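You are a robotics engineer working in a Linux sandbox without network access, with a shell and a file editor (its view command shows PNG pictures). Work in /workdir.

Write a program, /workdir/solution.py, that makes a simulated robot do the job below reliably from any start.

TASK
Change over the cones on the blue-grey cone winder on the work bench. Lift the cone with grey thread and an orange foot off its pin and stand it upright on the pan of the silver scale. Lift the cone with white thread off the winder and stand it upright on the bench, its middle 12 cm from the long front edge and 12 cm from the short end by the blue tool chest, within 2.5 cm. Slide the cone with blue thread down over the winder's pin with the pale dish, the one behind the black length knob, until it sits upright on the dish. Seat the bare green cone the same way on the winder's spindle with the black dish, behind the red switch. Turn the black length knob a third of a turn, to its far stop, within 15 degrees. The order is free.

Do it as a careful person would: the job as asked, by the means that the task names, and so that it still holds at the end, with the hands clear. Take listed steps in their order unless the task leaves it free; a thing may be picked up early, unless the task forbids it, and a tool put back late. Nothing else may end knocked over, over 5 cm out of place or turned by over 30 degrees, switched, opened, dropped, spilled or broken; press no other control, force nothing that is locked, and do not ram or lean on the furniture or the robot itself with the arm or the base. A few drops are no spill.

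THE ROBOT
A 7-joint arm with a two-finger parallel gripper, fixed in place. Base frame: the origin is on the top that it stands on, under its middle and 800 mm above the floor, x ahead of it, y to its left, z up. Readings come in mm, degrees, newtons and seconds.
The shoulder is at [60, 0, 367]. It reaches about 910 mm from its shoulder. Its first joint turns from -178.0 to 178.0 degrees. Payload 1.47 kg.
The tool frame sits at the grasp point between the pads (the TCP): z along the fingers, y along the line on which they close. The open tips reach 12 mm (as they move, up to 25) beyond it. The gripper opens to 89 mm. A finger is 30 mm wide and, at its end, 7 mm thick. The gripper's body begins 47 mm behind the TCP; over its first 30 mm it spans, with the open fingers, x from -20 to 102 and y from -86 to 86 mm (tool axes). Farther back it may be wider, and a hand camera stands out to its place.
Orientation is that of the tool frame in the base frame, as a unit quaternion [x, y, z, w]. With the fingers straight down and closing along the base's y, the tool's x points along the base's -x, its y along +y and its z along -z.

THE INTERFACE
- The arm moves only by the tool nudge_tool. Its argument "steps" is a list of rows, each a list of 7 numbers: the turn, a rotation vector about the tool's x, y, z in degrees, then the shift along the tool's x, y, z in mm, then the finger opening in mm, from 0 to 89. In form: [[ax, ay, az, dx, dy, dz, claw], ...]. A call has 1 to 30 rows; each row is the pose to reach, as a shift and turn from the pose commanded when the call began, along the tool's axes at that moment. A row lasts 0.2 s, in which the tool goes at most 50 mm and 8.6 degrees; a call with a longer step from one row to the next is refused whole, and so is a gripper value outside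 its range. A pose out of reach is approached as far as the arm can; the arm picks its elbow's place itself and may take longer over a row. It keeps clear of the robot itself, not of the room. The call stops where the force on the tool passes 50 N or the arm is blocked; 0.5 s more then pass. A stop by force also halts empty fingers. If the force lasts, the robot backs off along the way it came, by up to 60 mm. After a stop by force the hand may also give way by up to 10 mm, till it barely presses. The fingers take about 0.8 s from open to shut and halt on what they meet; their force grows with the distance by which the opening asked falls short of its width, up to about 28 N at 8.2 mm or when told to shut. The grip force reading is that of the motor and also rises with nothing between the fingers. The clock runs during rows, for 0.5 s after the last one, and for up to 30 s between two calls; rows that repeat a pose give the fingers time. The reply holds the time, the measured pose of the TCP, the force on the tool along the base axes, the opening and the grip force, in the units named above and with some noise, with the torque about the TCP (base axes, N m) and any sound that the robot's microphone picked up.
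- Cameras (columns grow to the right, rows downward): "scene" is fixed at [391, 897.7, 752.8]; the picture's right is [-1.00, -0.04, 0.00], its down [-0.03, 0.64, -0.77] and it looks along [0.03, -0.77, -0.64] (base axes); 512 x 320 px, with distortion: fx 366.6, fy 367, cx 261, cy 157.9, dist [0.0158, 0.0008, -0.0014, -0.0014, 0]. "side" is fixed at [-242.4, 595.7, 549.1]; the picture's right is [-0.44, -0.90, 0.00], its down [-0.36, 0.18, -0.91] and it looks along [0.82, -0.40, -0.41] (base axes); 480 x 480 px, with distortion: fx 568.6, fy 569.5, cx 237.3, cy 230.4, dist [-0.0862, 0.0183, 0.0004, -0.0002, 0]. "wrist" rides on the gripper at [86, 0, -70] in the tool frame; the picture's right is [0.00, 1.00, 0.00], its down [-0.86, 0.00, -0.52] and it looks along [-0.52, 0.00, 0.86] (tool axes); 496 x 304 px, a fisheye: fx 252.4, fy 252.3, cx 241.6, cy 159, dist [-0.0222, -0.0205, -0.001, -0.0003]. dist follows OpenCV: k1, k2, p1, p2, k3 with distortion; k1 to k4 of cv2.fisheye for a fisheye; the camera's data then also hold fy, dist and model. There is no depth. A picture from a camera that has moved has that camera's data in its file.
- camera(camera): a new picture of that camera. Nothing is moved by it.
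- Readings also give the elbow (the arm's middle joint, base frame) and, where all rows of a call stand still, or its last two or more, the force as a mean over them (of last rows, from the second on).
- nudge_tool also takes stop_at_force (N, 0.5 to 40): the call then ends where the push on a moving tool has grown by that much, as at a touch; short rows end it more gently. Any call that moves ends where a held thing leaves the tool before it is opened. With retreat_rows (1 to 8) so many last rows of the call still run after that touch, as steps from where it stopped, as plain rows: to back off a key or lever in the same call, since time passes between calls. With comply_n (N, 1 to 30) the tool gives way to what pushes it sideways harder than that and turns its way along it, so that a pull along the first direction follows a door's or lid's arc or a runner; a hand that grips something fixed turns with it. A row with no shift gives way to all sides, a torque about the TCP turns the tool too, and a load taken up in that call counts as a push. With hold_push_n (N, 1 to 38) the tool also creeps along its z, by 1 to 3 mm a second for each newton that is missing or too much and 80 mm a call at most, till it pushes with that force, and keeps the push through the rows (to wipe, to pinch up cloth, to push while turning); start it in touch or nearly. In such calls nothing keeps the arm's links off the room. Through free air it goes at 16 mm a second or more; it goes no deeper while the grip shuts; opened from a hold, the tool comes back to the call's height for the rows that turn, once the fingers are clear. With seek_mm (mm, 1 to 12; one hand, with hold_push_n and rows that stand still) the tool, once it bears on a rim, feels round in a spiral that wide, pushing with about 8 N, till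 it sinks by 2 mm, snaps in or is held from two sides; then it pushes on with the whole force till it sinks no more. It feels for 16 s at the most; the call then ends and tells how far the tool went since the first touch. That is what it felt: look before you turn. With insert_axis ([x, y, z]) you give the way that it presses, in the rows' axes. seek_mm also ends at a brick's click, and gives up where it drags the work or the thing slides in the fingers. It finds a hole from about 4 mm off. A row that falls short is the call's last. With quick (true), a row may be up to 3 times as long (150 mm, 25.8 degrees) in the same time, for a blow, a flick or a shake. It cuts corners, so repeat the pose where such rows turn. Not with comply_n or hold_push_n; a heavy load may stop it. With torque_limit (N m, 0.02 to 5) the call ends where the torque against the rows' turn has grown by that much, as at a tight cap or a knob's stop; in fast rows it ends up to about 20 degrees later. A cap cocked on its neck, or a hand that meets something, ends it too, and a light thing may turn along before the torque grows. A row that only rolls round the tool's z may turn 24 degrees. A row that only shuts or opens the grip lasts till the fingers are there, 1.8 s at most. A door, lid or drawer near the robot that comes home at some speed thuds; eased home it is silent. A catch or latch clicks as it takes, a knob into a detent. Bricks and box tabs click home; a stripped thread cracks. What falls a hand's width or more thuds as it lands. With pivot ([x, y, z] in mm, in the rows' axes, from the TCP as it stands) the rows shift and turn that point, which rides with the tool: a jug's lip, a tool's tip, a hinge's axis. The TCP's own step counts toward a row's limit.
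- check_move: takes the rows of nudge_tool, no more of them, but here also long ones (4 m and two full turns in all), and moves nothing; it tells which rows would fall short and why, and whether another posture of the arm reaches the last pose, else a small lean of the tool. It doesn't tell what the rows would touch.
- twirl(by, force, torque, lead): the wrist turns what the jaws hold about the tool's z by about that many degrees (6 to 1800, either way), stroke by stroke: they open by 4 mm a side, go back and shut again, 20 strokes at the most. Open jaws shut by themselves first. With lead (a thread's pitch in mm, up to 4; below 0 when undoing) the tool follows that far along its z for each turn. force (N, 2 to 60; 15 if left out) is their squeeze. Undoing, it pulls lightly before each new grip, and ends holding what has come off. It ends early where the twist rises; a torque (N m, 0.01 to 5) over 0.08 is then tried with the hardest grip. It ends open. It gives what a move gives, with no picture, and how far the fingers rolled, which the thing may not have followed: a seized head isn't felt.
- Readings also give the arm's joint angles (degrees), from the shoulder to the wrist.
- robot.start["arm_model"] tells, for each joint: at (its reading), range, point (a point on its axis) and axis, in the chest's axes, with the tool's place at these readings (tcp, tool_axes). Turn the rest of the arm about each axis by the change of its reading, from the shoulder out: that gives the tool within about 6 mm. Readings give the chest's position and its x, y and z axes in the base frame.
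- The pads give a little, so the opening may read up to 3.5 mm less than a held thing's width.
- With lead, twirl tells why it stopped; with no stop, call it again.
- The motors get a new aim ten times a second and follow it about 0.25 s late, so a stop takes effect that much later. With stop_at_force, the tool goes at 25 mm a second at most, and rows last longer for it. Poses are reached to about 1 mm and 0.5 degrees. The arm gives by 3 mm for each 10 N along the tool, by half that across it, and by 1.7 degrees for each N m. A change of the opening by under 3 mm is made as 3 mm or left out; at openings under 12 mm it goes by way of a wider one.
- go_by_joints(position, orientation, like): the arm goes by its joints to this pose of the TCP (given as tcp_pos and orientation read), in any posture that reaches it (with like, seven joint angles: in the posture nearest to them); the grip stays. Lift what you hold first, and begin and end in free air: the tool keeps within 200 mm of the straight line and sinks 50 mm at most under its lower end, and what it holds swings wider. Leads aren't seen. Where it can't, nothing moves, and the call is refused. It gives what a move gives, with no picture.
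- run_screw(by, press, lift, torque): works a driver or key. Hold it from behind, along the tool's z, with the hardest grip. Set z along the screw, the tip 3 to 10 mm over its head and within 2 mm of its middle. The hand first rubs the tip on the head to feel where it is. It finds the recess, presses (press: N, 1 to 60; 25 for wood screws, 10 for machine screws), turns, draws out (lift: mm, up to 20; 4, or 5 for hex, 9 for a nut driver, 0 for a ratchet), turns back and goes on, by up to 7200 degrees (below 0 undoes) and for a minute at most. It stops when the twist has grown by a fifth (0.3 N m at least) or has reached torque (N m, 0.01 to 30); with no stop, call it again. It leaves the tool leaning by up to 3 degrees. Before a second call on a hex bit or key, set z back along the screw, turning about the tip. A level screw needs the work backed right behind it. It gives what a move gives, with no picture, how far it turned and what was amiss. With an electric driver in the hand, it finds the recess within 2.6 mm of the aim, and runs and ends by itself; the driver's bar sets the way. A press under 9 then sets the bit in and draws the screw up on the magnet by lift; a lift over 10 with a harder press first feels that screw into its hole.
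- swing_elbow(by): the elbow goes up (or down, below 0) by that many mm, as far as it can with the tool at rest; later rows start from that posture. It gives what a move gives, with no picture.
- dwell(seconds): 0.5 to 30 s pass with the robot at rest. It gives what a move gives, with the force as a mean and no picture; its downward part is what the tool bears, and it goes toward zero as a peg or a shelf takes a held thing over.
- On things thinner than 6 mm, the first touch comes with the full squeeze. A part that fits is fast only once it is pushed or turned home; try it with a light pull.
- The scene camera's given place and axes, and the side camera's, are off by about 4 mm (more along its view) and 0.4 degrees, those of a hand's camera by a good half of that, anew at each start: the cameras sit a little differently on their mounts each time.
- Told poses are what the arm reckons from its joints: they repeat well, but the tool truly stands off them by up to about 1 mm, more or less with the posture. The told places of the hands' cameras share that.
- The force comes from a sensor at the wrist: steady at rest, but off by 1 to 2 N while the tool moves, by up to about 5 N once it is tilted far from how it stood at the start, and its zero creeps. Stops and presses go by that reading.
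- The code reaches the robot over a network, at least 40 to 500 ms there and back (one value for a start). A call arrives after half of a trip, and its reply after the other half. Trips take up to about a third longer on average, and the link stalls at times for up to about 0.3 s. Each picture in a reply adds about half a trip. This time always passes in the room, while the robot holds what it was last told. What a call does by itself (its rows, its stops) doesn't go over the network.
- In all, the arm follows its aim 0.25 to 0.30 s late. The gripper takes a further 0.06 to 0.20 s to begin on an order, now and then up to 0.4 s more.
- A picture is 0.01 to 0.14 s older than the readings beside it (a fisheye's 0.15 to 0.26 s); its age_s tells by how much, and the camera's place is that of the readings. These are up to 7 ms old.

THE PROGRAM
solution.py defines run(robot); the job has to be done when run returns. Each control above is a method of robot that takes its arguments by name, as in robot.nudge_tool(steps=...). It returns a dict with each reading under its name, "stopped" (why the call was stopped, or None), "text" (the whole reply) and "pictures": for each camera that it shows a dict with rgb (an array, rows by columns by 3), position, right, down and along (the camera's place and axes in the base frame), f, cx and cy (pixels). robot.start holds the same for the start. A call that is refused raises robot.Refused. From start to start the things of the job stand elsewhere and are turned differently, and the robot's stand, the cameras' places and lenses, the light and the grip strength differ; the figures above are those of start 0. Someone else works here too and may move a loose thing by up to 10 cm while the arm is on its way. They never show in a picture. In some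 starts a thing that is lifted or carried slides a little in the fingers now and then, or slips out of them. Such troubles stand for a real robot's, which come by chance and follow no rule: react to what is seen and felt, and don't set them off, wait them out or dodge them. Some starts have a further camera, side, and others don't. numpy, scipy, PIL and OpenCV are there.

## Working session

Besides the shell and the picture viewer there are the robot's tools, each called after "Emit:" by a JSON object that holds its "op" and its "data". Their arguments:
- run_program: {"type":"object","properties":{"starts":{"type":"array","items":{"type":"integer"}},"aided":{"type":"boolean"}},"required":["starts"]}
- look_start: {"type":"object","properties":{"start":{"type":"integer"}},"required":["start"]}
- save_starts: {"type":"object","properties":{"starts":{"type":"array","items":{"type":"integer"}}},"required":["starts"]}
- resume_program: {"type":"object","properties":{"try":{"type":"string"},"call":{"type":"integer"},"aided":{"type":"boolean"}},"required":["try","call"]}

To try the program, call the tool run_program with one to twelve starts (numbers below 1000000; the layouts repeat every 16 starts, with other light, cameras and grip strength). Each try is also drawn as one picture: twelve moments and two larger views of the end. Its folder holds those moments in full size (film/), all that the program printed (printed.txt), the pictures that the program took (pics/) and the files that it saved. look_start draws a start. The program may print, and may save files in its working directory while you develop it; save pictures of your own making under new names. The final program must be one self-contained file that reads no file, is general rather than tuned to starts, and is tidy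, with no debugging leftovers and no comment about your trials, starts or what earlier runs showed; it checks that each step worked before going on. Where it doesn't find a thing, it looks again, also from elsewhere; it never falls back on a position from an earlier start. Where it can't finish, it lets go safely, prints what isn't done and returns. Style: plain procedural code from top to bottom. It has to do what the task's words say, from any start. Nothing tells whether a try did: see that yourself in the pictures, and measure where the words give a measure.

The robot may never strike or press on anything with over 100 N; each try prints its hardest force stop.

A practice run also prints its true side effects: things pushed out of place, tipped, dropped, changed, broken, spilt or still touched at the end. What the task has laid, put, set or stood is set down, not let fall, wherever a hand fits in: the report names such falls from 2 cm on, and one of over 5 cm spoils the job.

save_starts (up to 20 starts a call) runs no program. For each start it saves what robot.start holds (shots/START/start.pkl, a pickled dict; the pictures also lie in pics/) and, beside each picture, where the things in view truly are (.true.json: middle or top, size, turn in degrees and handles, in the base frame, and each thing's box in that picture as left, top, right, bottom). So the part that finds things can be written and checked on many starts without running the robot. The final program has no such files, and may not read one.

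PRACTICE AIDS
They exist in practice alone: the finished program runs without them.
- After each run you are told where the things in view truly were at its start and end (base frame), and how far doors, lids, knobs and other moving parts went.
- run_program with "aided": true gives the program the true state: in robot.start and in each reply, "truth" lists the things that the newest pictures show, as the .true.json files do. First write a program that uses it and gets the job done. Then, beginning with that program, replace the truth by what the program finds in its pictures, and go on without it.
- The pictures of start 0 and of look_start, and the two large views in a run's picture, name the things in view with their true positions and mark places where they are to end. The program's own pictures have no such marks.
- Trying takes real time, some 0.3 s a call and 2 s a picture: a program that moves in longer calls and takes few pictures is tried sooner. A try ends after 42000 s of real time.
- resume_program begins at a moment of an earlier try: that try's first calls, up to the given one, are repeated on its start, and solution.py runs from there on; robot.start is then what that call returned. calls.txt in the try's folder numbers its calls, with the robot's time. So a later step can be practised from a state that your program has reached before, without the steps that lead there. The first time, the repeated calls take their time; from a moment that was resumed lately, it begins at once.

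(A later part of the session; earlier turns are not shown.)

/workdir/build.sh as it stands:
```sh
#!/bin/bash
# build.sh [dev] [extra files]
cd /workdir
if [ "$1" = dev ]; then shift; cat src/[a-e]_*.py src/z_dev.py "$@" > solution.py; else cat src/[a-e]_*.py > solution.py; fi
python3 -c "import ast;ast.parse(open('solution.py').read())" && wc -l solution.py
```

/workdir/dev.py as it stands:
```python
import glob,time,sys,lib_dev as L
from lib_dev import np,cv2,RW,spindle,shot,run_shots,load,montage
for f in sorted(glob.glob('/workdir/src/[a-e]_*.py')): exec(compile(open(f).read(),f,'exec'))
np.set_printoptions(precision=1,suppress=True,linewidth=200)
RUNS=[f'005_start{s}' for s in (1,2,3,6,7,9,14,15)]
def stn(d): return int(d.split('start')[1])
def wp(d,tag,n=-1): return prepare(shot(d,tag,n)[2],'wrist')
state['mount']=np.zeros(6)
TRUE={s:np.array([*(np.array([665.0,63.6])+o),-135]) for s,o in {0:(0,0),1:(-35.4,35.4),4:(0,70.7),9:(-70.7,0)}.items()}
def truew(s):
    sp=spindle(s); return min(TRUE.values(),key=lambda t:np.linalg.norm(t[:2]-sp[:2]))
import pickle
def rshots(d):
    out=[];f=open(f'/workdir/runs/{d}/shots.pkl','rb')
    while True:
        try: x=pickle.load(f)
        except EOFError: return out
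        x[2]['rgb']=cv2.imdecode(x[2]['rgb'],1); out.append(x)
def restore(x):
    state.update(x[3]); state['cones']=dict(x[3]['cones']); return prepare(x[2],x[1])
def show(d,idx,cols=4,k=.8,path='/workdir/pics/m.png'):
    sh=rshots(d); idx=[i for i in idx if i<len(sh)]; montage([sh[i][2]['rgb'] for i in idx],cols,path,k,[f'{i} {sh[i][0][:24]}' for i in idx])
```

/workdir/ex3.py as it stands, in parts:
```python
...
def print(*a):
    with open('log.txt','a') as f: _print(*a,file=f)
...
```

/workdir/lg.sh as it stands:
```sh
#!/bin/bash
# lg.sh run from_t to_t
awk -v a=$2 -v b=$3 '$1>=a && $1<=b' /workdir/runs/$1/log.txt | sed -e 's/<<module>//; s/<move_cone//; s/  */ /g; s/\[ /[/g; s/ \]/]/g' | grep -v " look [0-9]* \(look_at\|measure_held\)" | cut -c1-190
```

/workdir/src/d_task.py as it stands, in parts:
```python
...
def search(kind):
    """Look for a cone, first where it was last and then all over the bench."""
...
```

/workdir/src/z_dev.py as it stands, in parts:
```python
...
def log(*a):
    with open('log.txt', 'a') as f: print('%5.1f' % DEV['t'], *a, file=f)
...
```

Emit:
{"op": "run_program", "data": {"starts": [110,1,2,5,6,7], "aided": true}}

```text
start 110: the program ran to its end; ended at 362 s after 176 calls; force stops 0; side effects: none; picture: runs/012_start110/film.png
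truly, at the start (base frame, mm): wound bobbin cone middle [629.0, 99.0, 169.0], turned -135.0 degrees; bench scale pan top [296.0, 157.0, 18.0], turned -135.0 degrees; thread cone middle [728.0, 168.0, 162.0], turned 151.0 degrees; work bench top top [120.0, 21.0, 0.0], turned -135.0 degrees; thread cone middle [467.0, 382.0, 84.0], turned -135.0 degrees; winder supply pin top [749.0, 219.0, 79.0], turned -135.0 degrees; empty cone middle [310.0, 405.0, 84.0], turned -173.0 degrees; winder spindle seat top [629.0, 99.0, 85.0], turned -135.0 degrees; winder length dial middle [675.0, 315.0, 88.0], turned to 0.0 degrees (shut 0.0, open 120.0); winder switch middle [527.0, 166.0, 88.0], turned to 0.0 degrees (shut 0.0, open 60.0); gauge plunger middle [290.0, -78.0, 183.0], slid to 49.8 (shut 0.0, open 50.0); thickness gauge needle middle [264.0, -56.0, 135.0], turned to 298.8 degrees (shut -5.0, open 305.0); winder spindle middle [629.0, 99.0, 98.0], turned to 0.0 degrees (shut 0.0, open 360.0); bench scale middle [283.0, 170.0, 9.0], turned -135.0 degrees; bench scale tare button middle [183.0, 192.0, 19.0], slid to -0.0 (shut 0.0, open 2.0)
truly, at the end (base frame, mm): wound bobbin cone middle [296.0, 155.0, 102.0], turned -116.0 degrees; bench scale pan top [296.0, 157.0, 18.0], turned -135.0 degrees; thread cone middle [486.0, 543.0, 84.0], turned -149.0 degrees; work bench top top [120.0, 21.0, 0.0], turned -135.0 degrees; thread cone middle [751.0, 219.0, 163.0], turned -131.0 degrees; winder supply pin top [749.0, 219.0, 79.0], turned -135.0 degrees; empty cone middle [630.0, 98.0, 169.0], turned 175.0 degrees; winder spindle seat top [629.0, 99.0, 85.0], turned -135.0 degrees; winder length dial middle [675.0, 315.0, 88.0], turned to 120.0 degrees (shut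 0.0, open 120.0); winder switch middle [527.0, 166.0, 88.0], turned to 0.0 degrees (shut 0.0, open 60.0); bench scale middle [283.0, 170.0, 9.0], turned -135.0 degrees
truly, parts that move: winder length dial turns from 0 (shut) to 120 (open) degrees: 0 at the start, 0 to 120 on the way, 120 at the end; winder switch turns from 0 (shut) to 60 (open) degrees: 0 at the start, 0 to 0 on the way, 0 at the end; gauge plunger slides from 0 (shut) to 50 (open) mm: 49.8 at the start, 49.8 to 49.8 on the way, 49.8 at the end; thickness gauge needle turns from -5 (shut) to 305 (open) degrees: 298.8 at the start, 298.8 to 298.8 on the way, 298.8 at the end; winder spindle turns from 0 (shut) to 360 (open) degrees: 0 at the start, -1 to 0 on the way, -1 at the end; bench scale tare button slides from 0 (shut) to 2 (open) mm: -0 at the start, -0 to -0 on the way, -0 at the end; bench power switch turns from 0 (shut) to 90 (open) degrees: 90 at the start, 90 to 90 on the way, 90 at the end
Trouble: TEST: green tipped at [  -6. -156.  162.].
Trouble: the green cone slipped out of the fingers.
Trouble: the green cone slipped out of the fingers.
The cones are changed over and the length knob is at its stop.

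start 1: the program ran to its end; ended at 653 s after 395 calls; force stops 0; side effects: stock cone tipped; stock cone on the floor; stock cone was dropped, not set down; picture: runs/012_start1/film.png
truly, at the start (base frame, mm): wound bobbin cone middle [629.0, 99.0, 169.0], turned -135.0 degrees; bench scale pan top [296.0, 157.0, 18.0], turned -135.0 degrees; thread cone middle [749.0, 219.0, 163.0], turned -135.0 degrees; work bench top top [120.0, 21.0, 0.0], turned -135.0 degrees; thread cone middle [457.0, 409.0, 84.0], turned 50.0 degrees; winder supply pin top [749.0, 219.0, 79.0], turned -135.0 degrees; empty cone middle [304.0, 375.0, 84.0], turned -135.0 degrees; winder spindle seat top [629.0, 99.0, 85.0], turned -135.0 degrees; winder length dial middle [675.0, 315.0, 88.0], turned to 0.0 degrees (shut 0.0, open 120.0); gauge plunger middle [290.0, -78.0, 183.0], slid to 49.8 (shut 0.0, open 50.0); bench power switch middle [545.0, -276.0, 144.0], turned to 90.0 degrees (shut 0.0, open 90.0); winder switch middle [527.0, 166.0, 88.0], turned to 0.0 degrees (shut 0.0, open 60.0); winder spindle middle [629.0, 99.0, 98.0], turned to 0.0 degrees (shut 0.0, open 360.0); winder plug middle [600.0, -175.0, 70.0], turned -135.0 degrees
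truly, at the end (base frame, mm): wound bobbin cone middle [295.0, 158.0, 102.0], turned -112.0 degrees; bench scale pan top [296.0, 157.0, 18.0], turned -135.0 degrees; thread cone middle [488.0, 543.0, 84.0], turned -111.0 degrees; work bench top top [120.0, 21.0, 0.0], turned -135.0 degrees; thread cone middle [843.0, 994.0, -764.0], turned -173.0 degrees; winder supply pin top [749.0, 219.0, 79.0], turned -135.0 degrees; empty cone middle [630.0, 100.0, 169.0], turned 174.0 degrees; winder spindle seat top [629.0, 99.0, 85.0], turned -135.0 degrees; winder length dial middle [675.0, 315.0, 88.0], turned to 120.0 degrees (shut 0.0, open 120.0); winder switch middle [527.0, 166.0, 88.0], turned to 0.0 degrees (shut 0.0, open 60.0); bench scale middle [283.0, 170.0, 9.0], turned -135.0 degrees
truly, parts that move: winder length dial turns from 0 (shut) to 120 (open) degrees: 0 at the start, 0 to 120 on the way, 120 at the end; gauge plunger slides from 0 (shut) to 50 (open) mm: 49.8 at the start, 49.8 to 49.8 on the way, 49.8 at the end; bench power switch turns from 0 (shut) to 90 (open) degrees: 90 at the start, 90 to 90 on the way, 90 at the end; winder switch turns from 0 (shut) to 60 (open) degrees: 0 at the start, 0 to 0 on the way, 0 at the end; winder spindle turns from 0 (shut) to 360 (open) degrees: 0 at the start, -2.4 to 0.1 on the way, -2.4 at the end; bench scale tare button slides from 0 (shut) to 2 (open) mm: -0 at the start, -0 to -0 on the way, -0 at the end; thickness gauge needle turns from -5 (shut) to 305 (open) degrees: 298.8 at the start, 298.8 to 298.8 on the way, 298.8 at the end
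Trouble: TEST: blue tipped at [-147. -296.  123.].
Trouble: the blue cone was not found.
Trouble: the blue cone was not found.
Trouble: the blue cone was not found.
Trouble: the blue cone was not found.
Trouble: the blue cone was not found.
Trouble: the blue cone was not found.
Trouble: the blue cone was not found.
Trouble: the blue cone was not found.
Trouble: the blue cone was not found.
Not done: blue cone.

start 2: the program ran to its end; ended at 328 s after 166 calls; force stops 0; side effects: none; picture: runs/012_start2/film.png
truly, at the start (base frame, mm): wound bobbin cone middle [629.0, 99.0, 169.0], turned -135.0 degrees; bench scale pan top [296.0, 157.0, 18.0], turned -135.0 degrees; thread cone middle [749.0, 219.0, 163.0], turned -135.0 degrees; work bench top top [120.0, 21.0, 0.0], turned -135.0 degrees; thread cone middle [435.0, 426.0, 84.0], turned -52.0 degrees; winder supply pin top [749.0, 219.0, 79.0], turned -135.0 degrees; empty cone middle [304.0, 375.0, 84.0], turned -135.0 degrees; winder spindle seat top [629.0, 99.0, 85.0], turned -135.0 degrees; winder length dial middle [675.0, 315.0, 88.0], turned to 0.0 degrees (shut 0.0, open 120.0); winder switch middle [527.0, 166.0, 88.0], turned to 0.0 degrees (shut 0.0, open 60.0); gauge plunger middle [290.0, -78.0, 183.0], slid to 49.8 (shut 0.0, open 50.0)
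truly, at the end (base frame, mm): wound bobbin cone middle [296.0, 156.0, 102.0], turned -10.0 degrees; bench scale pan top [296.0, 157.0, 18.0], turned -135.0 degrees; thread cone middle [487.0, 542.0, 84.0], turned -130.0 degrees; work bench top top [120.0, 21.0, 0.0], turned -135.0 degrees; thread cone middle [749.0, 217.0, 163.0], turned -84.0 degrees; winder supply pin top [749.0, 219.0, 79.0], turned -135.0 degrees; empty cone middle [629.0, 98.0, 169.0], turned 176.0 degrees; winder spindle seat top [629.0, 99.0, 85.0], turned -135.0 degrees; winder length dial middle [675.0, 315.0, 88.0], turned to 120.0 degrees (shut 0.0, open 120.0); winder switch middle [527.0, 166.0, 88.0], turned to 0.0 degrees (shut 0.0, open 60.0); bench scale middle [283.0, 170.0, 9.0], turned -135.0 degrees
truly, parts that move: winder length dial turns from 0 (shut) to 120 (open) degrees: 0 at the start, 0 to 120 on the way, 120 at the end; winder switch turns from 0 (shut) to 60 (open) degrees: 0 at the start, 0 to 0 on the way, 0 at the end; gauge plunger slides from 0 (shut) to 50 (open) mm: 49.8 at the start, 49.8 to 49.8 on the way, 49.8 at the end; bench scale tare button slides from 0 (shut) to 2 (open) mm: -0 at the start, -0 to -0 on the way, -0 at the end; thickness gauge needle turns from -5 (shut) to 305 (open) degrees: 298.8 at the start, 298.8 to 298.8 on the way, 298.8 at the end; winder spindle turns from 0 (shut) to 360 (open) degrees: 0 at the start, -0.3 to 0 on the way, -0.2 at the end; bench power switch turns from 0 (shut) to 90 (open) degrees: 90 at the start, 90 to 90 on the way, 90 at the end
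Trouble: TEST: grey tipped at [ 171. -190.  143.].
The cones are changed over and the length knob is at its stop.

start 5: the program ran to its end; ended at 395 s after 207 calls; force stops 0; side effects: none; picture: runs/012_start5/film.png
truly, at the start (base frame, mm): wound bobbin cone middle [665.0, 64.0, 169.0], turned -135.0 degrees; bench scale pan top [331.0, 122.0, 18.0], turned -135.0 degrees; thread cone middle [785.0, 184.0, 163.0], turned -135.0 degrees; work bench top top [156.0, -14.0, 0.0], turned -135.0 degrees; thread cone middle [502.0, 347.0, 84.0], turned -135.0 degrees; winder supply pin top [785.0, 184.0, 79.0], turned -135.0 degrees; empty cone middle [363.0, 317.0, 84.0], turned 44.0 degrees; winder spindle seat top [665.0, 64.0, 85.0], turned -135.0 degrees; winder length dial middle [711.0, 279.0, 88.0], turned to 0.0 degrees (shut 0.0, open 120.0); winder switch middle [562.0, 131.0, 88.0], turned to 0.0 degrees (shut 0.0, open 60.0); bench scale middle [318.0, 134.0, 9.0], turned -135.0 degrees
truly, at the end (base frame, mm): wound bobbin cone middle [332.0, 121.0, 102.0], turned -142.0 degrees; bench scale pan top [331.0, 122.0, 18.0], turned -135.0 degrees; thread cone middle [523.0, 507.0, 84.0], turned -102.0 degrees; work bench top top [156.0, -14.0, 0.0], turned -135.0 degrees; thread cone middle [789.0, 182.0, 163.0], turned -149.0 degrees; winder supply pin top [785.0, 184.0, 79.0], turned -135.0 degrees; empty cone middle [665.0, 62.0, 169.0], turned 16.0 degrees; winder spindle seat top [665.0, 64.0, 85.0], turned -135.0 degrees; winder length dial middle [711.0, 279.0, 88.0], turned to 120.0 degrees (shut 0.0, open 120.0); winder switch middle [562.0, 131.0, 88.0], turned to 0.0 degrees (shut 0.0, open 60.0);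 bench scale middle [318.0, 134.0, 9.0], turned -135.0 degrees
truly, parts that move: winder length dial turns from 0 (shut) to 120 (open) degrees: 0 at the start, 0 to 120 on the way, 120 at the end; winder switch turns from 0 (shut) to 60 (open) degrees: 0 at the start, 0 to 0 on the way, 0 at the end; bench scale tare button slides from 0 (shut) to 2 (open) mm: -0 at the start, -0 to -0 on the way, -0 at the end; gauge plunger slides from 0 (shut) to 50 (open) mm: 49.8 at the start, 49.8 to 49.8 on the way, 49.8 at the end; thickness gauge needle turns from -5 (shut) to 305 (open) degrees: 298.8 at the start, 298.8 to 298.8 on the way, 298.8 at the end; winder spindle turns from 0 (shut) to 360 (open) degrees: 0 at the start, -0.2 to 0.4 on the way, 0.4 at the end; bench power switch turns from 0 (shut) to 90 (open) degrees: 90 at the start, 90 to 90 on the way, 90 at the end
Trouble: TEST: grey tipped at [  15. -137.  235.].
Trouble: the white cone has slid in the fingers.
Trouble: the green cone is not where it was.
Trouble: the grey cone slipped out of the fingers.
The cones are changed over and the length knob is at its stop.

start 6: the program ran to its end; ended at 340 s after 155 calls; force stops 6, the hardest at 70 N; side effects: wound cone tipped; picture: runs/012_start6/film.png
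truly, at the start (base frame, mm): wound bobbin cone middle [665.0, 64.0, 169.0], turned -135.0 degrees; bench scale pan top [331.0, 122.0, 18.0], turned -135.0 degrees; thread cone middle [791.0, 184.0, 163.0], turned -40.0 degrees; work bench top top [156.0, -14.0, 0.0], turned -135.0 degrees; thread cone middle [449.0, 407.0, 84.0], turned -164.0 degrees; winder supply pin top [785.0, 184.0, 79.0], turned -135.0 degrees; empty cone middle [339.0, 339.0, 84.0], turned -135.0 degrees; winder spindle seat top [665.0, 64.0, 85.0], turned -135.0 degrees; winder length dial middle [711.0, 279.0, 88.0], turned to 0.0 degrees (shut 0.0, open 120.0); winder switch middle [562.0, 131.0, 88.0], turned to 0.0 degrees (shut 0.0, open 60.0); bench scale middle [318.0, 134.0, 9.0], turned -135.0 degrees; gauge plunger middle [325.0, -113.0, 183.0], slid to 49.8 (shut 0.0, open 50.0); bench scale tare button middle [218.0, 156.0, 19.0], slid to -0.0 (shut 0.0, open 2.0); thickness gauge needle middle [299.0, -91.0, 135.0], turned to 298.8 degrees (shut -5.0, open 305.0); winder spindle middle [665.0, 64.0, 98.0], turned to 0.0 degrees (shut 0.0, open 360.0)
truly, at the end (base frame, mm): wound bobbin cone middle [179.0, -116.0, 34.0], turned -137.0 degrees; bench scale pan top [331.0, 122.0, 18.0], turned -135.0 degrees; thread cone middle [523.0, 508.0, 84.0], turned -46.0 degrees; work bench top top [156.0, -14.0, 0.0], turned -135.0 degrees; thread cone middle [784.0, 183.0, 163.0], turned 169.0 degrees; winder supply pin top [785.0, 184.0, 79.0], turned -135.0 degrees; empty cone middle [666.0, 63.0, 169.0], turned -180.0 degrees; winder spindle seat top [665.0, 64.0, 85.0], turned -135.0 degrees; winder length dial middle [711.0, 279.0, 88.0], turned to 120.0 degrees (shut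 0.0, open 120.0); winder switch middle [562.0, 131.0, 88.0], turned to 0.0 degrees (shut 0.0, open 60.0); bench scale middle [318.0, 134.0, 9.0], turned -135.0 degrees
truly, parts that move: winder length dial turns from 0 (shut) to 120 (open) degrees: 0 at the start, 0 to 120 on the way, 120 at the end; winder switch turns from 0 (shut) to 60 (open) degrees: 0 at the start, 0 to 0 on the way, 0 at the end; gauge plunger slides from 0 (shut) to 50 (open) mm: 49.8 at the start, 49.7 to 50 on the way, 49.8 at the end; bench scale tare button slides from 0 (shut) to 2 (open) mm: -0 at the start, -0 to -0 on the way, -0 at the end; thickness gauge needle turns from -5 (shut) to 305 (open) degrees: 298.8 at the start, 298.8 to 298.8 on the way, 298.8 at the end; winder spindle turns from 0 (shut) to 360 (open) degrees: 0 at the start, -0.2 to 0.7 on the way, 0.7 at the end; bench power switch turns from 0 (shut) to 90 (open) degrees: 90 at the start, 90 to 90 on the way, 90 at the end; printer lid turns from 0 (shut) to 105 (open) degrees: -0 at the start, -0 to -0 on the way, -0 at the end
Trouble: TEST: grey tipped at [ 128. -130.  154.].
Trouble: the arm was stopped on its way.
Trouble in setting the cone aside: the grey cone is not where it was.
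Trouble: the arm was stopped on its way.
Trouble: the arm was stopped on its way.
Trouble: the arm was stopped on its way.
Trouble: the arm was stopped on its way.
Trouble: the arm was stopped on its way.
Trouble: the arm was stopped on its way.
Not done: grey cone.

start 7: the program ran to its end; ended at 328 s after 188 calls; force stops 0; side effects: none; picture: runs/012_start7/film.png
truly, at the start (base frame, mm): wound bobbin cone middle [629.0, 99.0, 169.0], turned -135.0 degrees; bench scale pan top [296.0, 157.0, 18.0], turned -135.0 degrees; thread cone middle [727.0, 170.0, 162.0], turned 43.0 degrees; work bench top top [120.0, 21.0, 0.0], turned -135.0 degrees; thread cone middle [467.0, 382.0, 84.0], turned -135.0 degrees; winder supply pin top [750.0, 219.0, 79.0], turned -135.0 degrees; empty cone middle [348.0, 331.0, 84.0], turned -151.0 degrees; winder spindle seat top [629.0, 99.0, 85.0], turned -135.0 degrees; winder length dial middle [675.0, 315.0, 88.0], turned to 0.0 degrees (shut 0.0, open 120.0); winder switch middle [527.0, 166.0, 88.0], turned to 0.0 degrees (shut 0.0, open 60.0); winder spindle middle [629.0, 99.0, 98.0], turned to 0.0 degrees (shut 0.0, open 360.0)
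truly, at the end (base frame, mm): wound bobbin cone middle [297.0, 155.0, 102.0], turned -112.0 degrees; bench scale pan top [296.0, 157.0, 18.0], turned -135.0 degrees; thread cone middle [489.0, 542.0, 84.0], turned 54.0 degrees; work bench top top [120.0, 21.0, 0.0], turned -135.0 degrees; thread cone middle [751.0, 219.0, 163.0], turned -165.0 degrees; winder supply pin top [750.0, 219.0, 79.0], turned -135.0 degrees; empty cone middle [630.0, 98.0, 169.0], turned -32.0 degrees; winder spindle seat top [629.0, 99.0, 85.0], turned -135.0 degrees; winder length dial middle [675.0, 315.0, 88.0], turned to 120.0 degrees (shut 0.0, open 120.0); winder switch middle [527.0, 166.0, 88.0], turned to 0.0 degrees (shut 0.0, open 60.0); bench scale middle [283.0, 170.0, 9.0], turned -135.0 degrees
truly, parts that move: winder length dial turns from 0 (shut) to 120 (open) degrees: 0 at the start, 0 to 120 on the way, 120 at the end; winder switch turns from 0 (shut) to 60 (open) degrees: 0 at the start, 0 to 0 on the way, 0 at the end; winder spindle turns from 0 (shut) to 360 (open) degrees: 0 at the start, -1.4 to 0.1 on the way, -1.4 at the end; bench scale tare button slides from 0 (shut) to 2 (open) mm: -0 at the start, -0 to -0 on the way, -0 at the end; gauge plunger slides from 0 (shut) to 50 (open) mm: 49.8 at the start, 49.8 to 49.8 on the way, 49.8 at the end; thickness gauge needle turns from -5 (shut) to 305 (open) degrees: 298.8 at the start, 298.8 to 298.8 on the way, 298.8 at the end; bench power switch turns from 0 (shut) to 90 (open) degrees: 90 at the start, 90 to 90 on the way, 90 at the end
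Trouble: TEST: white tipped at [-86. -95. 172.].
Trouble: the green cone slipped out of the fingers.
The cones are changed over and the length knob is at its stop.
```

```bash
cd /workdir && ./build.sh dev >/dev/null; grep -n "TROUBLE\|stopped" runs/012_start6/log.txt | grep -v "changed by as much\|torque grew" | sed 's/  */ /g' | cut -c1-200; t=$(grep "arm was stopped" runs/012_start6/log.txt | head -1 | awk '{print int($1)}'); ./lg.sh 012_start6 $((t-32)) $((t+42)) | grep -v "look " | cut -c1-175
```

```text
66: 68.6 TROUBLE TEST: grey tipped at [ 128. -130. 154.]
231:250.6 TROUBLE the arm was stopped on its way
240:258.4 TROUBLE the grey cone is not where it was
272:315.5 #142 travel<approach<take n 20 [ 323. -155.9 233.5] yaw -153 pitch 89 F [2.2, 1.5, -0.1] w 77.2 q [ 2 -35 -14 164 -11 50 -30] stopped in row 20: the force on the tool passed its limit at
273:315.5 TROUBLE the arm was stopped on its way
278:316.9 #143 travel<approach<take n 2 [ 322.3 -153.8 234.4] yaw -153 pitch 89 F [0.3, 1.0, 0.6] w 77.2 q [ 2 -34 -14 163 -11 50 -30] stopped in row 2: the force on the tool passed its limit at 
279:316.9 TROUBLE the arm was stopped on its way
284:318.4 #144 travel<approach<take n 2 [ 321.8 -152.3 235.8] yaw -154 pitch 88 F [2.8, 3.0, 0.7] w 78.0 q [ 2 -34 -13 163 -12 50 -28] stopped in row 2: the force on the tool passed its limit at 
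285:318.4 TROUBLE the arm was stopped on its way
290:319.9 #145 travel<approach<take n 2 [ 321.6 -152.9 234.8] yaw -154 pitch 88 F [3.0, 3.2, -0.4] w 77.5 q [ 2 -34 -13 163 -12 50 -28] stopped in row 2: the force on the tool passed its limit at 
291:319.9 TROUBLE the arm was stopped on its way
296:321.4 #146 travel<approach<take n 2 [ 321.3 -152.2 236. ] yaw -154 pitch 88 F [2.8, 5.5, 0.0] w 77.2 q [ 1 -35 -13 164 -12 50 -28] stopped in row 2: the force on the tool passed its limit at 
297:321.4 TROUBLE the arm was stopped on its way
302:322.9 #147 travel<approach<take n 2 [ 321.6 -150. 238.3] yaw -154 pitch 87 F [3.5, 3.5, -0.1] w 77.2 q [ 1 -35 -13 164 -12 49 -28] stopped in row 2: the force on the tool passed its limit at 
303:322.9 TROUBLE the arm was stopped on its way
220.1 #104 lower_onto<put<put n 19 [-169.6 -0. 168.8] yaw -20 pitch 28 F [-0.1, -0.9, -1.4] w 61.2 q [32 52 -16 84 -96 28 -49] stopped in row 16: the force on the tool changed
220.1 measure_held ([0.96], '[78.1 -0. 43.7] pitch 28.0 foot [-170.4 1.4 79.3] tilt 0.2 ERR [2.9 -0.5 0.3] true tilt 0') (0.1s)
222.7 #106 set_fingers<release<put n 1 [-169.9 0.2 169.2] yaw -20 pitch 28 F [0.0, -0.6, -0.1] w 79.6 q [32 52 -16 84 -96 28 -49] 
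224.8 #107 release<put<put n 6 [-132.9 -76.8 183.8] yaw -20 pitch 28 F [-0.1, -0.5, -0.1] w 79.6 q [40 40 -16 102 -99 34 -42] 
224.8 find_cone ('blue', 1, [0.92, 0.93], '[-169.6 0.8 79.] tilt 0.0 ERR [1.7 -0.6 0.] true tilt 0') (0.1s)
224.8 next_step grey (0.0s)
224.8 best_pose yaw 125 pitch 61 z 54 open 78 gap 32.2 (0.1s)
224.8 best_pose yaw -174 pitch 90 z 236 open 78 gap 50.0 (0.0s)
224.8 plan_route [[4, -90, 197], [413, -130, 236]] gap 42 (0.1s)
232.8 #109 travel<approach<take n 28 [413. -130.1 236.1] yaw -174 pitch 90 F [0.2, 0.3, 0.8] w 76.8 q [-4 -41 -30 164 -23 56 -20] 
232.8 find_cone ('grey', 1, [0.91, 0.92, 0.92], '[526.7 -130.8 46.] tilt 98.2 ERR [-8.5 -3.1 -6.] true tilt 101') (0.5s)
232.8 find_cone ('grey', 1, [0.91, 0.91, 0.91], '[526.7 -130.8 46.] tilt 98.2 ERR [-8.8 -3.2 -6.] true tilt 101') (0.4s)
232.8 best_pose yaw 126 pitch 58 z 43 open 78 gap 21.3 (0.1s)
237.3 #112 travel<take n 0 [413. -130. 235.7] yaw -174 pitch 90 F [0.1, 0.3, 0.6] w 76.8 q [-26 -37 -7 165 -5 52 -34] 
237.3 plan_route [[427, -167, 204], [518, -185, 111]] gap 33 (0.1s)
240.9 #113 travel<take n 12 [518.6 -183.9 110.4] yaw 126 pitch 58 F [0.1, 0.6, 0.4] w 76.8 q [-45 5 -11 155 -1 52 -2] 
245.1 #114 take<_run_code n 8 [511.4 -225.5 44.8] yaw 126 pitch 59 F [0.0, -0.4, 5.9] w 76.8 q [-45 16 -10 161 3 34 -5] 
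245.1 find_cone ('white', 1, [0.73, 0.81], '[-216.2 -412. 0.] tilt 0.0 ERR [3.9 -0.5 0.] true tilt 0') (0.1s)
248.5 #116 set_fingers<take n 1 [510.3 -226.3 43.9] yaw 126 pitch 59 F [0.0, 1.5, 5.8] w 50.3 q [-46 17 -10 161 4 34 -6] 
250.6 #117 lift_clear<_run_code n 10 [505.9 -226.3 56.1] yaw 126 pitch 58 F [0.1, 0.6, -0.7] w 48.8 q [-45 14 -10 162 4 37 -4] stopped in row 3: the force on the tool changed 
250.6 TROUBLE the arm was stopped on its way
250.6 best_pose yaw 126 pitch 58 z 46 open 69 gap 21.7 (0.0s)
250.6 plan_route [[464, -236, 58], [337, -266, 86], [211, -297, 99], [84, -327, 105], [-43, -357, 81]] gap 11 (0.5s)
252.6 #118 travel<lay_down<park n 16 [496.2 -228.2 56.8] yaw 126 pitch 58 F [0.1, 0.7, -0.8] w 48.8 q [-44 13 -9 162 5 37 -4] 
254.6 #119 set_down<lay_down<park n 10 [495.9 -227.9 45.6] yaw 126 pitch 59 F [0.4, 1.1, 1.6] w 48.8 q [-44 16 -8 162 6 34 -4] stopped in row 5: the force on the tool changed 
256.2 #120 set_fingers<release<set_down n 1 [496. -227.7 45.2] yaw 126 pitch 58 F [0.1, 1.3, 2.6] w 71.6 q [-44 16 -8 162 6 34 -4] 
258.4 #121 release<set_down<lay_down n 6 [503.2 -187.6 112.7] yaw 126 pitch 58 F [0.0, 0.6, 0.2] w 71.6 q [-43 4 -11 156 1 52 -1] 
258.4 find_cone ('grey', 1, [0.7, 0.7, 0.71], None) (0.6s)
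258.4 TROUBLE the grey cone is not where it was
258.4 next_step grey (0.0s)
258.4 plan_route [[536, -170, 180], [633, -117, 380]] gap 34 (0.1s)
265.7 #123 travel<look_from<search n 22 [632.4 -117.2 381.1] yaw -106 pitch 90 F [0.1, 0.3, 0.5] w 71.6 q [-39 -39 -28 138 -18 78 -132] 
268.4 #125 travel<look_from<search n 0 [632.2 -117.2 380.6] yaw -106 pitch 90 F [0.2, 0.4, 0.5] w 71.6 q [-67 -34 -7 138 -4 75 -146] 
268.4 plan_route [[540, -140, 380], [265, -210, 380]] gap 50 (0.1s)
273.1 #126 travel<look_from<search n 14 [265. -211. 379.8] yaw -25 pitch 90 F [-0.1, 0.3, 0.3] w 71.6 q [15 -42 -7 144 -5 79 -144] 
273.1 find_cone ('grey', 2, [0.78, 0.78, 0.79], '[477.7 -132.9 47.6] tilt 98.7 ERR [0.9 -0.7 1.] true tilt 97') (0.9s)
273.1 next_step knob (0.0s)
273.1 plan_route [[163, -198, 364], [-145, -160, 316]] gap 50 (0.1s)
278.4 #128 travel<turn_knob n 12 [-145.3 -160.3 315.7] yaw -45 pitch 90 F [-0.1, 0.0, 0.7] w 29.9 q [24 41 2 61 -1 79 -110] 
281.2 #129 look_at_knob<turn_knob n 5 [-184.8 -119.5 187.7] yaw -45 pitch 90 F [-0.1, 0.3, 0.5] w 29.9 q [22 61 2 46 -2 73 -111] 
281.2 read_knob 0.0 (0.2s)
283.6 #131 turn_knob<_run_code n 1 [-185.4 -120.5 185.4] yaw -45 pitch 90 F [0.0, 0.3, 0.7] w 29.9 q [22 61 2 46 -2 72 -111] 
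288.2 #132 turn_knob<_run_code n 7 [-184.2 -119.1 115.] yaw -45 pitch 90 F [0.2, 0.4, 0.4] w 29.9 q [22 66 3 49 -3 65 -111] 
289.8 #133 set_fingers<turn_knob n 1 [-185.5 -119.1 115.3] yaw -45 pitch 90 F [3.3, 1.8, 0.4] w 10.0 q [22 66 3 49 -3 64 -111] 
291.5 #134 set_fingers<turn_knob n 1 [-184.2 -119.4 115.1] yaw -45 pitch 90 F [0.0, 0.4, 0.4] w 13.9 q [22 67 3 48 -3 66 -111] 
```

View /workdir/runs/012_start6/film.png

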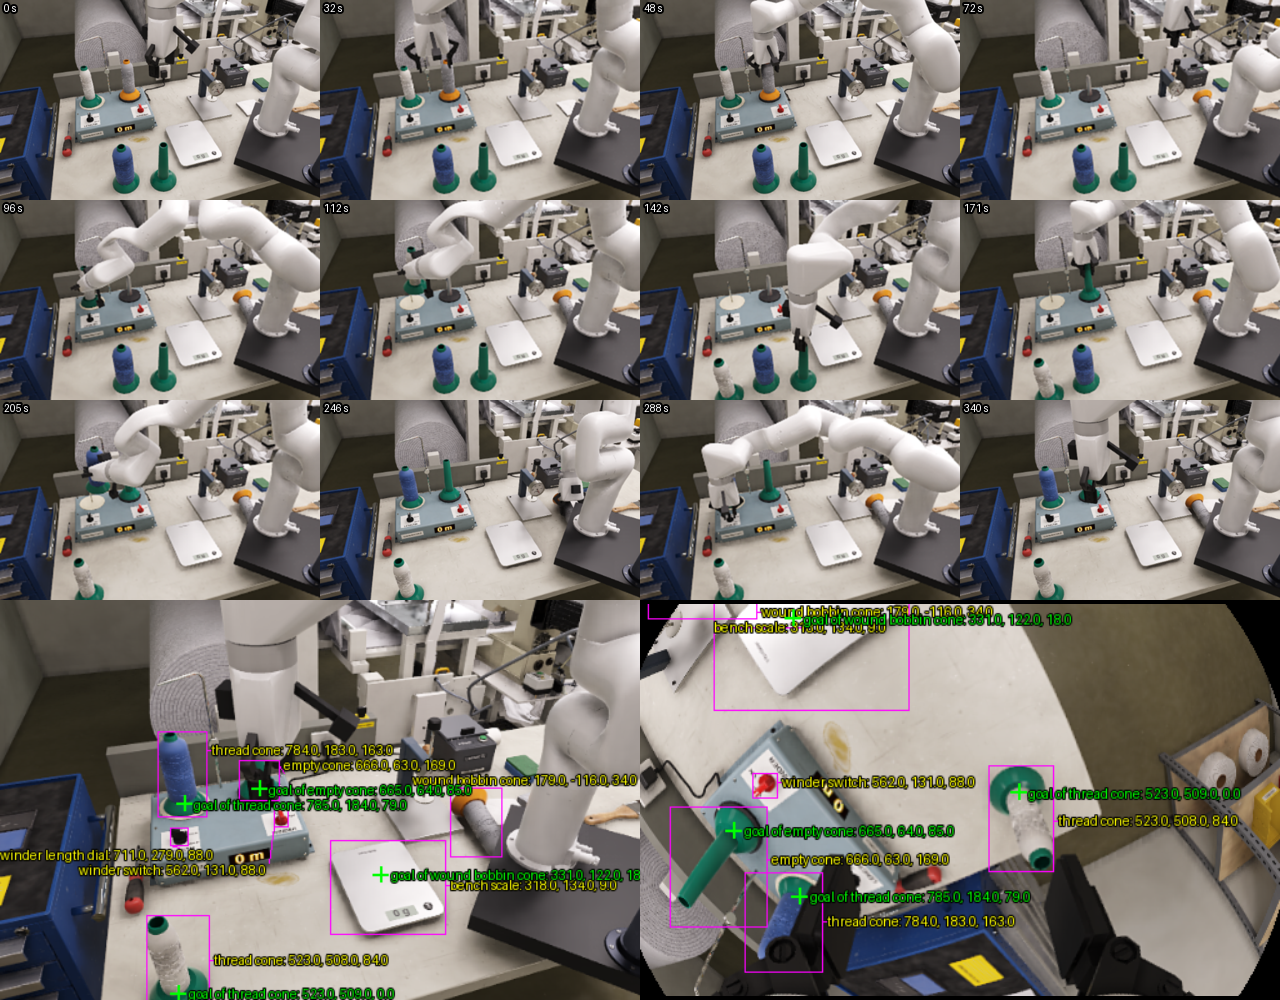

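```bash
cd /workdir && python3 - <<'EOF'
import re,glob,numpy as np
errs=[];pts=[]
for f in sorted(glob.glob('runs/0[01][8901]_*/log.txt')+glob.glob('runs/012_*/log.txt')):
    L=open(f).read().split('\n'); tgt=None
    for i,l in enumerate(L):
        m=re.search(r'plan_route (\[\[.*\]\])',l)
        if m: tgt=np.array(eval(m.group(1))[-1]); continue
        m=re.search(r'#\d+ (\S+) n (\d+) \[(.*?)\]',l)
        if m:
            p=np.array(m.group(3).split(),float)
            if f[5:8] in('008','010','011') and float(l.split()[0])>14 and p[2]<300: pts.append(p)
            if tgt is not None and m.group(1).startswith('travel') and 0<int(m.group(2))<30:
                e=np.linalg.norm(p-tgt); errs.append(e)
                if e>6: print(f[5:17],round(e),re.sub(' +',' ',l)[:120])
                tgt=None
print(len(errs),np.percentile(errs,[50,99]))
pts=np.array(pts); print(pts.min(0),pts.max(0))
EOF
sed -n 1,200p mock.py | head -120
```

```text
008_start102 17  97.4 #50 travel<put<<module> n 11 [-218.8 -411.8 132. ] yaw -31 pitch 34 F [1.4, -1.1, 21.2] w 40.3 q [ 72 67 -17 61 -4
008_start102 16 101.9 #52 travel<park<let_go n 11 [ 16.3 -286.7 155.1] yaw 15 pitch 42 F [0.0, 0.1, -0.6] w 40.3 q [ 62 12 -26 142 -146 
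008_start106 250 207.5 #127 travel<look_from<search n 13 [-143.4 -45.5 301.4] yaw -20 pitch 15 F [0.3, -0.4, 0.6] w 0.0 q [ 42 32 -19 102
008_start110 337 152.7 #84 travel<put<<module> n 14 [ 40. -294.8 201.2] yaw 4 pitch 89 F [-0.1, -0.4, -0.2] w 0.0 q [ 50 5 -10 134 2 41 -
009_start110 135 415.3 #218 travel<put<put n 8 [-106.2 -204.3 219.9] yaw -8 pitch 23 F [-1.1, 1.5, 0.0] w 0.0 q [ 70 26 -26 122 -103 42 -
009_start2/l 56 268.7 #135 travel<put<put n 7 [ 143.4 -280.1 200.8] yaw -3 pitch 90 F [-0.3, 0.0, -0.4] w 4.4 q [ 47 -14 -11 155 -4 39 -
011_start324 74 161.0 #96 travel<put<<module> n 8 [-114.1 -153.1 252.8] yaw -13 pitch 21 F [-0.8, -0.3, 0.0] w 0.0 q [ 51 31 -11 107 -99
011_start324 114 195.1 #115 travel<put<<module> n 7 [-107.4 -186.3 237.7] yaw -21 pitch 23 F [-0.9, -0.3, -0.2] w 0.0 q [ 72 38 -31 104 -
012_start110 61 222.5 #113 travel<park<<module> n 28 [ -18.9 -318.9 96.5] yaw -78 pitch 88 F [-0.1, 0.2, 0.2] w 0.0 q [ 50 28 -6 122 3 3
012_start110 21 288.4 #140 travel<park<<module> n 21 [ -41.6 -321.8 132.9] yaw -162 pitch 90 F [-0.5, 0.1, 0.1] w 0.0 q [ 81 32 -39 116 
012_start6/l 555 252.6 #118 travel<lay_down<park n 16 [ 496.2 -228.2 56.8] yaw 126 pitch 58 F [0.1, 0.7, -0.8] w 48.8 q [-44 13 -9 162 5 
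012_start6/l 42 315.5 #142 travel<approach<take n 20 [ 323. -155.9 233.5] yaw -153 pitch 89 F [2.2, 1.5, -0.1] w 77.2 q [ 2 -35 -14 164 
012_start6/l 43 316.9 #143 travel<approach<take n 2 [ 322.3 -153.8 234.4] yaw -153 pitch 89 F [0.3, 1.0, 0.6] w 77.2 q [ 2 -34 -14 163 -
012_start6/l 43 318.4 #144 travel<approach<take n 2 [ 321.8 -152.3 235.8] yaw -154 pitch 88 F [2.8, 3.0, 0.7] w 78.0 q [ 2 -34 -13 163 -
012_start6/l 43 319.9 #145 travel<approach<take n 2 [ 321.6 -152.9 234.8] yaw -154 pitch 88 F [3.0, 3.2, -0.4] w 77.5 q [ 2 -34 -13 163 
012_start6/l 44 321.4 #146 travel<approach<take n 2 [ 321.3 -152.2 236. ] yaw -154 pitch 88 F [2.8, 5.5, 0.0] w 77.2 q [ 1 -35 -13 164 -
012_start6/l 45 322.9 #147 travel<approach<take n 2 [ 321.6 -150. 238.3] yaw -154 pitch 87 F [3.5, 3.5, -0.1] w 77.2 q [ 1 -35 -13 164 -
012_start6/l 7 328.0 #148 travel<look_from<inspect n 20 [ -59.9 -183.3 342.1] yaw -41 pitch 89 F [0.1, 0.4, 0.5] w 77.5 q [ 29 18 -5 91
012_start7/l 194 148.9 #93 travel<put<put n 12 [ -17. -171.8 268.7] yaw -10 pitch 90 F [-0.5, -0.3, -0.1] w 0.0 q [ 34 12 -8 111 2 57 -14
012_start7/l 12 230.1 #133 travel<park<<module> n 15 [ -46.2 -313.1 140. ] yaw 160 pitch 2 F [-5.4, -0.9, 27.0] w 30.5 q [109 61 -42 114
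1580 [ 1.1       17.8207767]
[-218.8 -529.1   38.1] [200.6  22.1 299.4]
exec(open('/workdir/dev.py').read())
M={'log':[],'t':0,'verbose':False}
def W(p): return local(state['winder'],p)
def setup(s):
    st=load(s); chest=np.array(st['chest position'],float); state.clear()
    state.update(robot=Robot(),arm=st['arm_model'],chest=chest,shoulder=chest+st['arm_model']['point'][1],claw=89.,held=None,mount=np.zeros(6),winder=truew(s),knob=0.,cones={},unsure=set())
    note(st); state['scale']=np.r_[on_winder(194.5,-295,0)[:2],-135]
    state['edges']=[(n,n@on_winder(0,0,0)+d) for n,d in ((spin(-135)@[0,-1,0],535),(spin(-135)@[-1,0,0],334.5))]
    for t in L.truth(s):
        if t['name'].endswith(' cone'):
            c=np.array(t['centre'],float); k={'wound bobbin cone':'grey','empty cone':'green'}.get(t['name'],'white' if c[2]>120 else 'blue')
            state['cones'][k]=(c-84*UP,UP)
            if k=='white' and t['tilt']>2: state['cones'][k]=(on_winder(-125,15,80),unit(spin(-135)@[.07,.01,1]))
    M.update(elb=999,log=[],t=0,high=0,gap=99,armgap=99,swings=0,bend=99)
    p,R=view_pose(*MAIN_VIEWS[3]); state.update(p=p,R=R,joints=usual_posture(p,R))
class Robot:
    class Refused(Exception): pass
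    def reply(self,stop=None):
        return {'tcp_pos':state['p'],'orientation':Rotation.from_matrix(state['R']).as_quat(),'joint angles':state['joints'],'gripper_width':state['width'],'stopped':stop}
    def nudge_tool(self,steps,stop_at_force=None,torque_limit=None):
        p0,R0=state['p'],state['R']; balls=obstacles(); stop=None
        for r in steps:
            p=p0+R0@r[3:6]; R=R0@rotation(np.radians(r[:3])); d=np.linalg.norm(p-state['p']); down=p[2]<state['p'][2]
            dt=max(.2,d/25) if stop_at_force else .2; M['t']+=dt
            j,miss=solve_arm(p,R,state['joints'],8)
            if miss>6: M['log'].append(f'short {miss:.0f} at {W(p)} q {j}'); stop='short'; break
            state.update(p=p,R=R,joints=j); el=arm_pose(j)[2][3]; M['elb']=min(M.get('elb',999),el[0]); M['armgap']=min(M['armgap'],arm_gap(j,balls)); M['bend']=min(M['bend'],j[5])
            if not stop_at_force and len(steps)>1 and sys._getframe(4).f_code.co_name=='travel': M['gap']=min(M['gap'],pose_gap(p,R,balls))
            if state['held']:
                f,a=held_pose(p,R); h=f[2]-support_height(f)
                if h>60 and flat_distance(f,on_winder(*PIN))>15 and flat_distance(f,on_winder(*SPINDLE))>15: M['high']+=dt
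                if stop_at_force and down and h<(46 if is_lying(a) else 0): stop='touch'; break
        c=steps[-1][6]; M['t']+=1
        if not state['held']:
            near=[k for k,(f,a) in state['cones'].items() if np.linalg.norm(f+100*a-state['p'])<45]
            state['width']=c if c>0 else 2*RADIUS[near[0]] if near else 10
        if M['verbose']: print('  ',sys._getframe(3).f_code.co_name,sys._getframe(4).f_code.co_name,len(steps),W(state['p']),state['joints'].round(),stop or '')
        return self.reply(stop)
    def swing_elbow(self,by):
        j=np.array(state['joints'],float); M['t']+=2
        for _ in range(40):
            place,axes,pts,h=arm_pose(j); J=np.vstack([np.cross(h,place-pts).T,300*h.T]); n=np.linalg.svd(J)[2][-1]
            c=[solve_arm(state['p'],state['R'],j+s*3*n,3) for s in (1,-1)]; c=[q for q,m in c if m<1 and arm_pose(q)[2][3][2]>pts[3][2]+.3]
            if not c: break
            j=c[0]
        state['joints']=j
        return self.reply()
    def go_by_joints(self,position,orientation,like):
        state.update(p=np.array(position),R=Rotation.from_quat(orientation).as_matrix(),joints=np.array(like)); M['t']+=4; M['swings']+=1+10*bool(state['held']); M['high']+=4*bool(state['held'])
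        return self.reply()
look=lambda *a: None
measure_held=glance_round=lambda *a: None
without_cones=lambda *a: None
fit_cone=lambda pics,kind,foot,axis,*a:(foot,axis,1.)
def find_cone(pics,kind,c,r):
    f,a=state['cones'][kind]
    return (f,a) if a[2]<.9999 and abs(a[2]-.9975)<.001 or is_lying(a) else (np.r_[f[:2],support_height(f)],UP)
def read_knob(pic): M['knob']=M.get('knob',0)+1; return 120.*(M['knob']%2==0)
_bp=best_pose
def best_pose(c,balls):
    r=_bp(c,balls)
    if r: M['log'].append('%d/%d:%.0f'%(heading(np.cross(r[1][:,1],UP)),np.degrees(np.arcsin(np.clip(-r[1][2,2],-1,1))),min(hand_gap(r[0]+t*way_back(r[1]),r[1],r[2],balls) for t in (0,.15,.35,.6,1))))
    return r
def play():
    tries=dict.fromkeys(ORDER,0); M['knob']=0
    while step:=next_step(tries):
        tries[step]+=1; M['log'].append(step); attempt(do_step,step)
    return all(map(is_done,ORDER))
def report(tag,ok): print(tag,ok,'t %.0f high %.1f gap %.0f arm %.0f elb %.0f swings %d'%tuple(M[k] for k in('t','high','gap','armgap','elb','swings')),' '.join(M['log']),flush=True)
```

```bash
cd /workdir && ./lg.sh 008_start106 196 222 | grep -v "look " | cut -c1-200; grep -n "12[5-8]" runs/008_start106/calls.txt | head -8 | cut -c1-200
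```

```text
197.9 #121 set_fingers<take n 1 [-90.9 -360.7 90.2] yaw 5 pitch 28 F [-0.1, -0.5, 0.7] w 62.1 q [61 38 -5 122 -117 49 -18] 
200.2 #122 lift_clear<_run_code n 5 [-91.2 -360.7 128.3] yaw 5 pitch 28 F [0.0, -0.2, -1.4] w 62.1 q [60 32 -5 124 -115 47 -23] 
200.2 measure_held ([0.9, 0.95], '[81.6 0. 44.6] pitch 28.0 foot [-92.4 -360. 35.3] tilt 0.2 ') (0.1s)
200.2 best_pose yaw -20 pitch 28 z 172 open 80 gap 27.9 (0.0s)
200.2 plan_route [[-96, -323, 153], [-110, -210, 218], [-125, -97, 298]] gap 40 (0.5s)
203.6 #124 travel<put n 9 [-124.1 -97. 297.7] yaw -20 pitch 18 F [0.4, -0.5, -1.1] w 61.5 q [47 26 -18 110 -101 44 -45] 
203.6 measure_held ([0.93], '[87.1 -0. 47.6] pitch 23.6 foot [-132. -80.2 200.2] tilt 5.6 ') (0.1s)
206.6 #126 put<_run_code n 7 [-148.7 -44.8 300.2] yaw -20 pitch 14 F [0.4, -0.4, 0.7] w 35.2 q [43 33 -20 101 -106 42 -42] stopped in row 7: the held thing left the tool; the commande
206.6 TROUBLE the blue cone slipped out of the fingers
206.6 next_step blue (0.0s)
206.6 plan_route [[-89, -57, 320], [89, -93, 380]] gap 34 (0.0s)
207.5 #127 travel<look_from<search n 13 [-143.4 -45.5 301.4] yaw -20 pitch 15 F [0.3, -0.4, 0.6] w 0.0 q [42 32 -19 102 -105 41 -43] stopped in row 1: the held thing left the tool; the comma
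207.5 TROUBLE the arm was stopped on its way
207.5 next_step blue (0.0s)
207.5 plan_route [[-85, -57, 321], [89, -93, 380]] gap 36 (0.0s)
210.9 #128 travel<look_from<search n 13 [88.4 -93.5 379.9] yaw -10 pitch 90 F [0.1, -0.3, -0.5] w 0.0 q [20 0 -12 108 0 72 -163] 
210.9 plan_route [[69, -129, 380], [10, -234, 380]] gap 50 (0.0s)
213.0 #130 travel<look_from<search n 5 [9.5 -232.8 380.2] yaw -10 pitch 90 F [0.0, -0.2, -0.2] w 0.0 q [29 2 -2 106 0 72 -143] 
213.0 find_cone ('blue', 2, [0.64, 0.64, 0.65], '[-166.6 0.1 79.] tilt 0.0 ') (1.5s)
213.0 next_step knob (0.0s)
213.0 plan_route [[-29, -215, 364], [-145, -160, 316]] gap 50 (0.0s)
217.0 #132 travel<turn_knob n 6 [-144.6 -160. 315.4] yaw -45 pitch 90 F [0.2, -0.4, 0.1] w 29.9 q [30 40 -8 62 5 78 -112] 
219.6 #133 look_at_knob<turn_knob n 5 [-185.7 -120.2 186.5] yaw -45 pitch 90 F [0.2, -0.3, -0.3] w 29.9 q [26 62 -6 46 5 73 -114] 
219.6 read_knob 2.0 (0.3s)
221.9 #135 turn_knob<_run_code n 1 [-184.7 -120.2 184.7] yaw -47 pitch 90 F [0.2, -0.4, -0.1] w 29.9 q [26 61 -6 46 5 73 -111] 
79:79 127.4 s nudge_tool
80:80 127.6 s camera
125:125 203.8 s camera
126:126 206.6 s nudge_tool
127:127 207.5 s nudge_tool
128:128 210.9 s nudge_tool
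```

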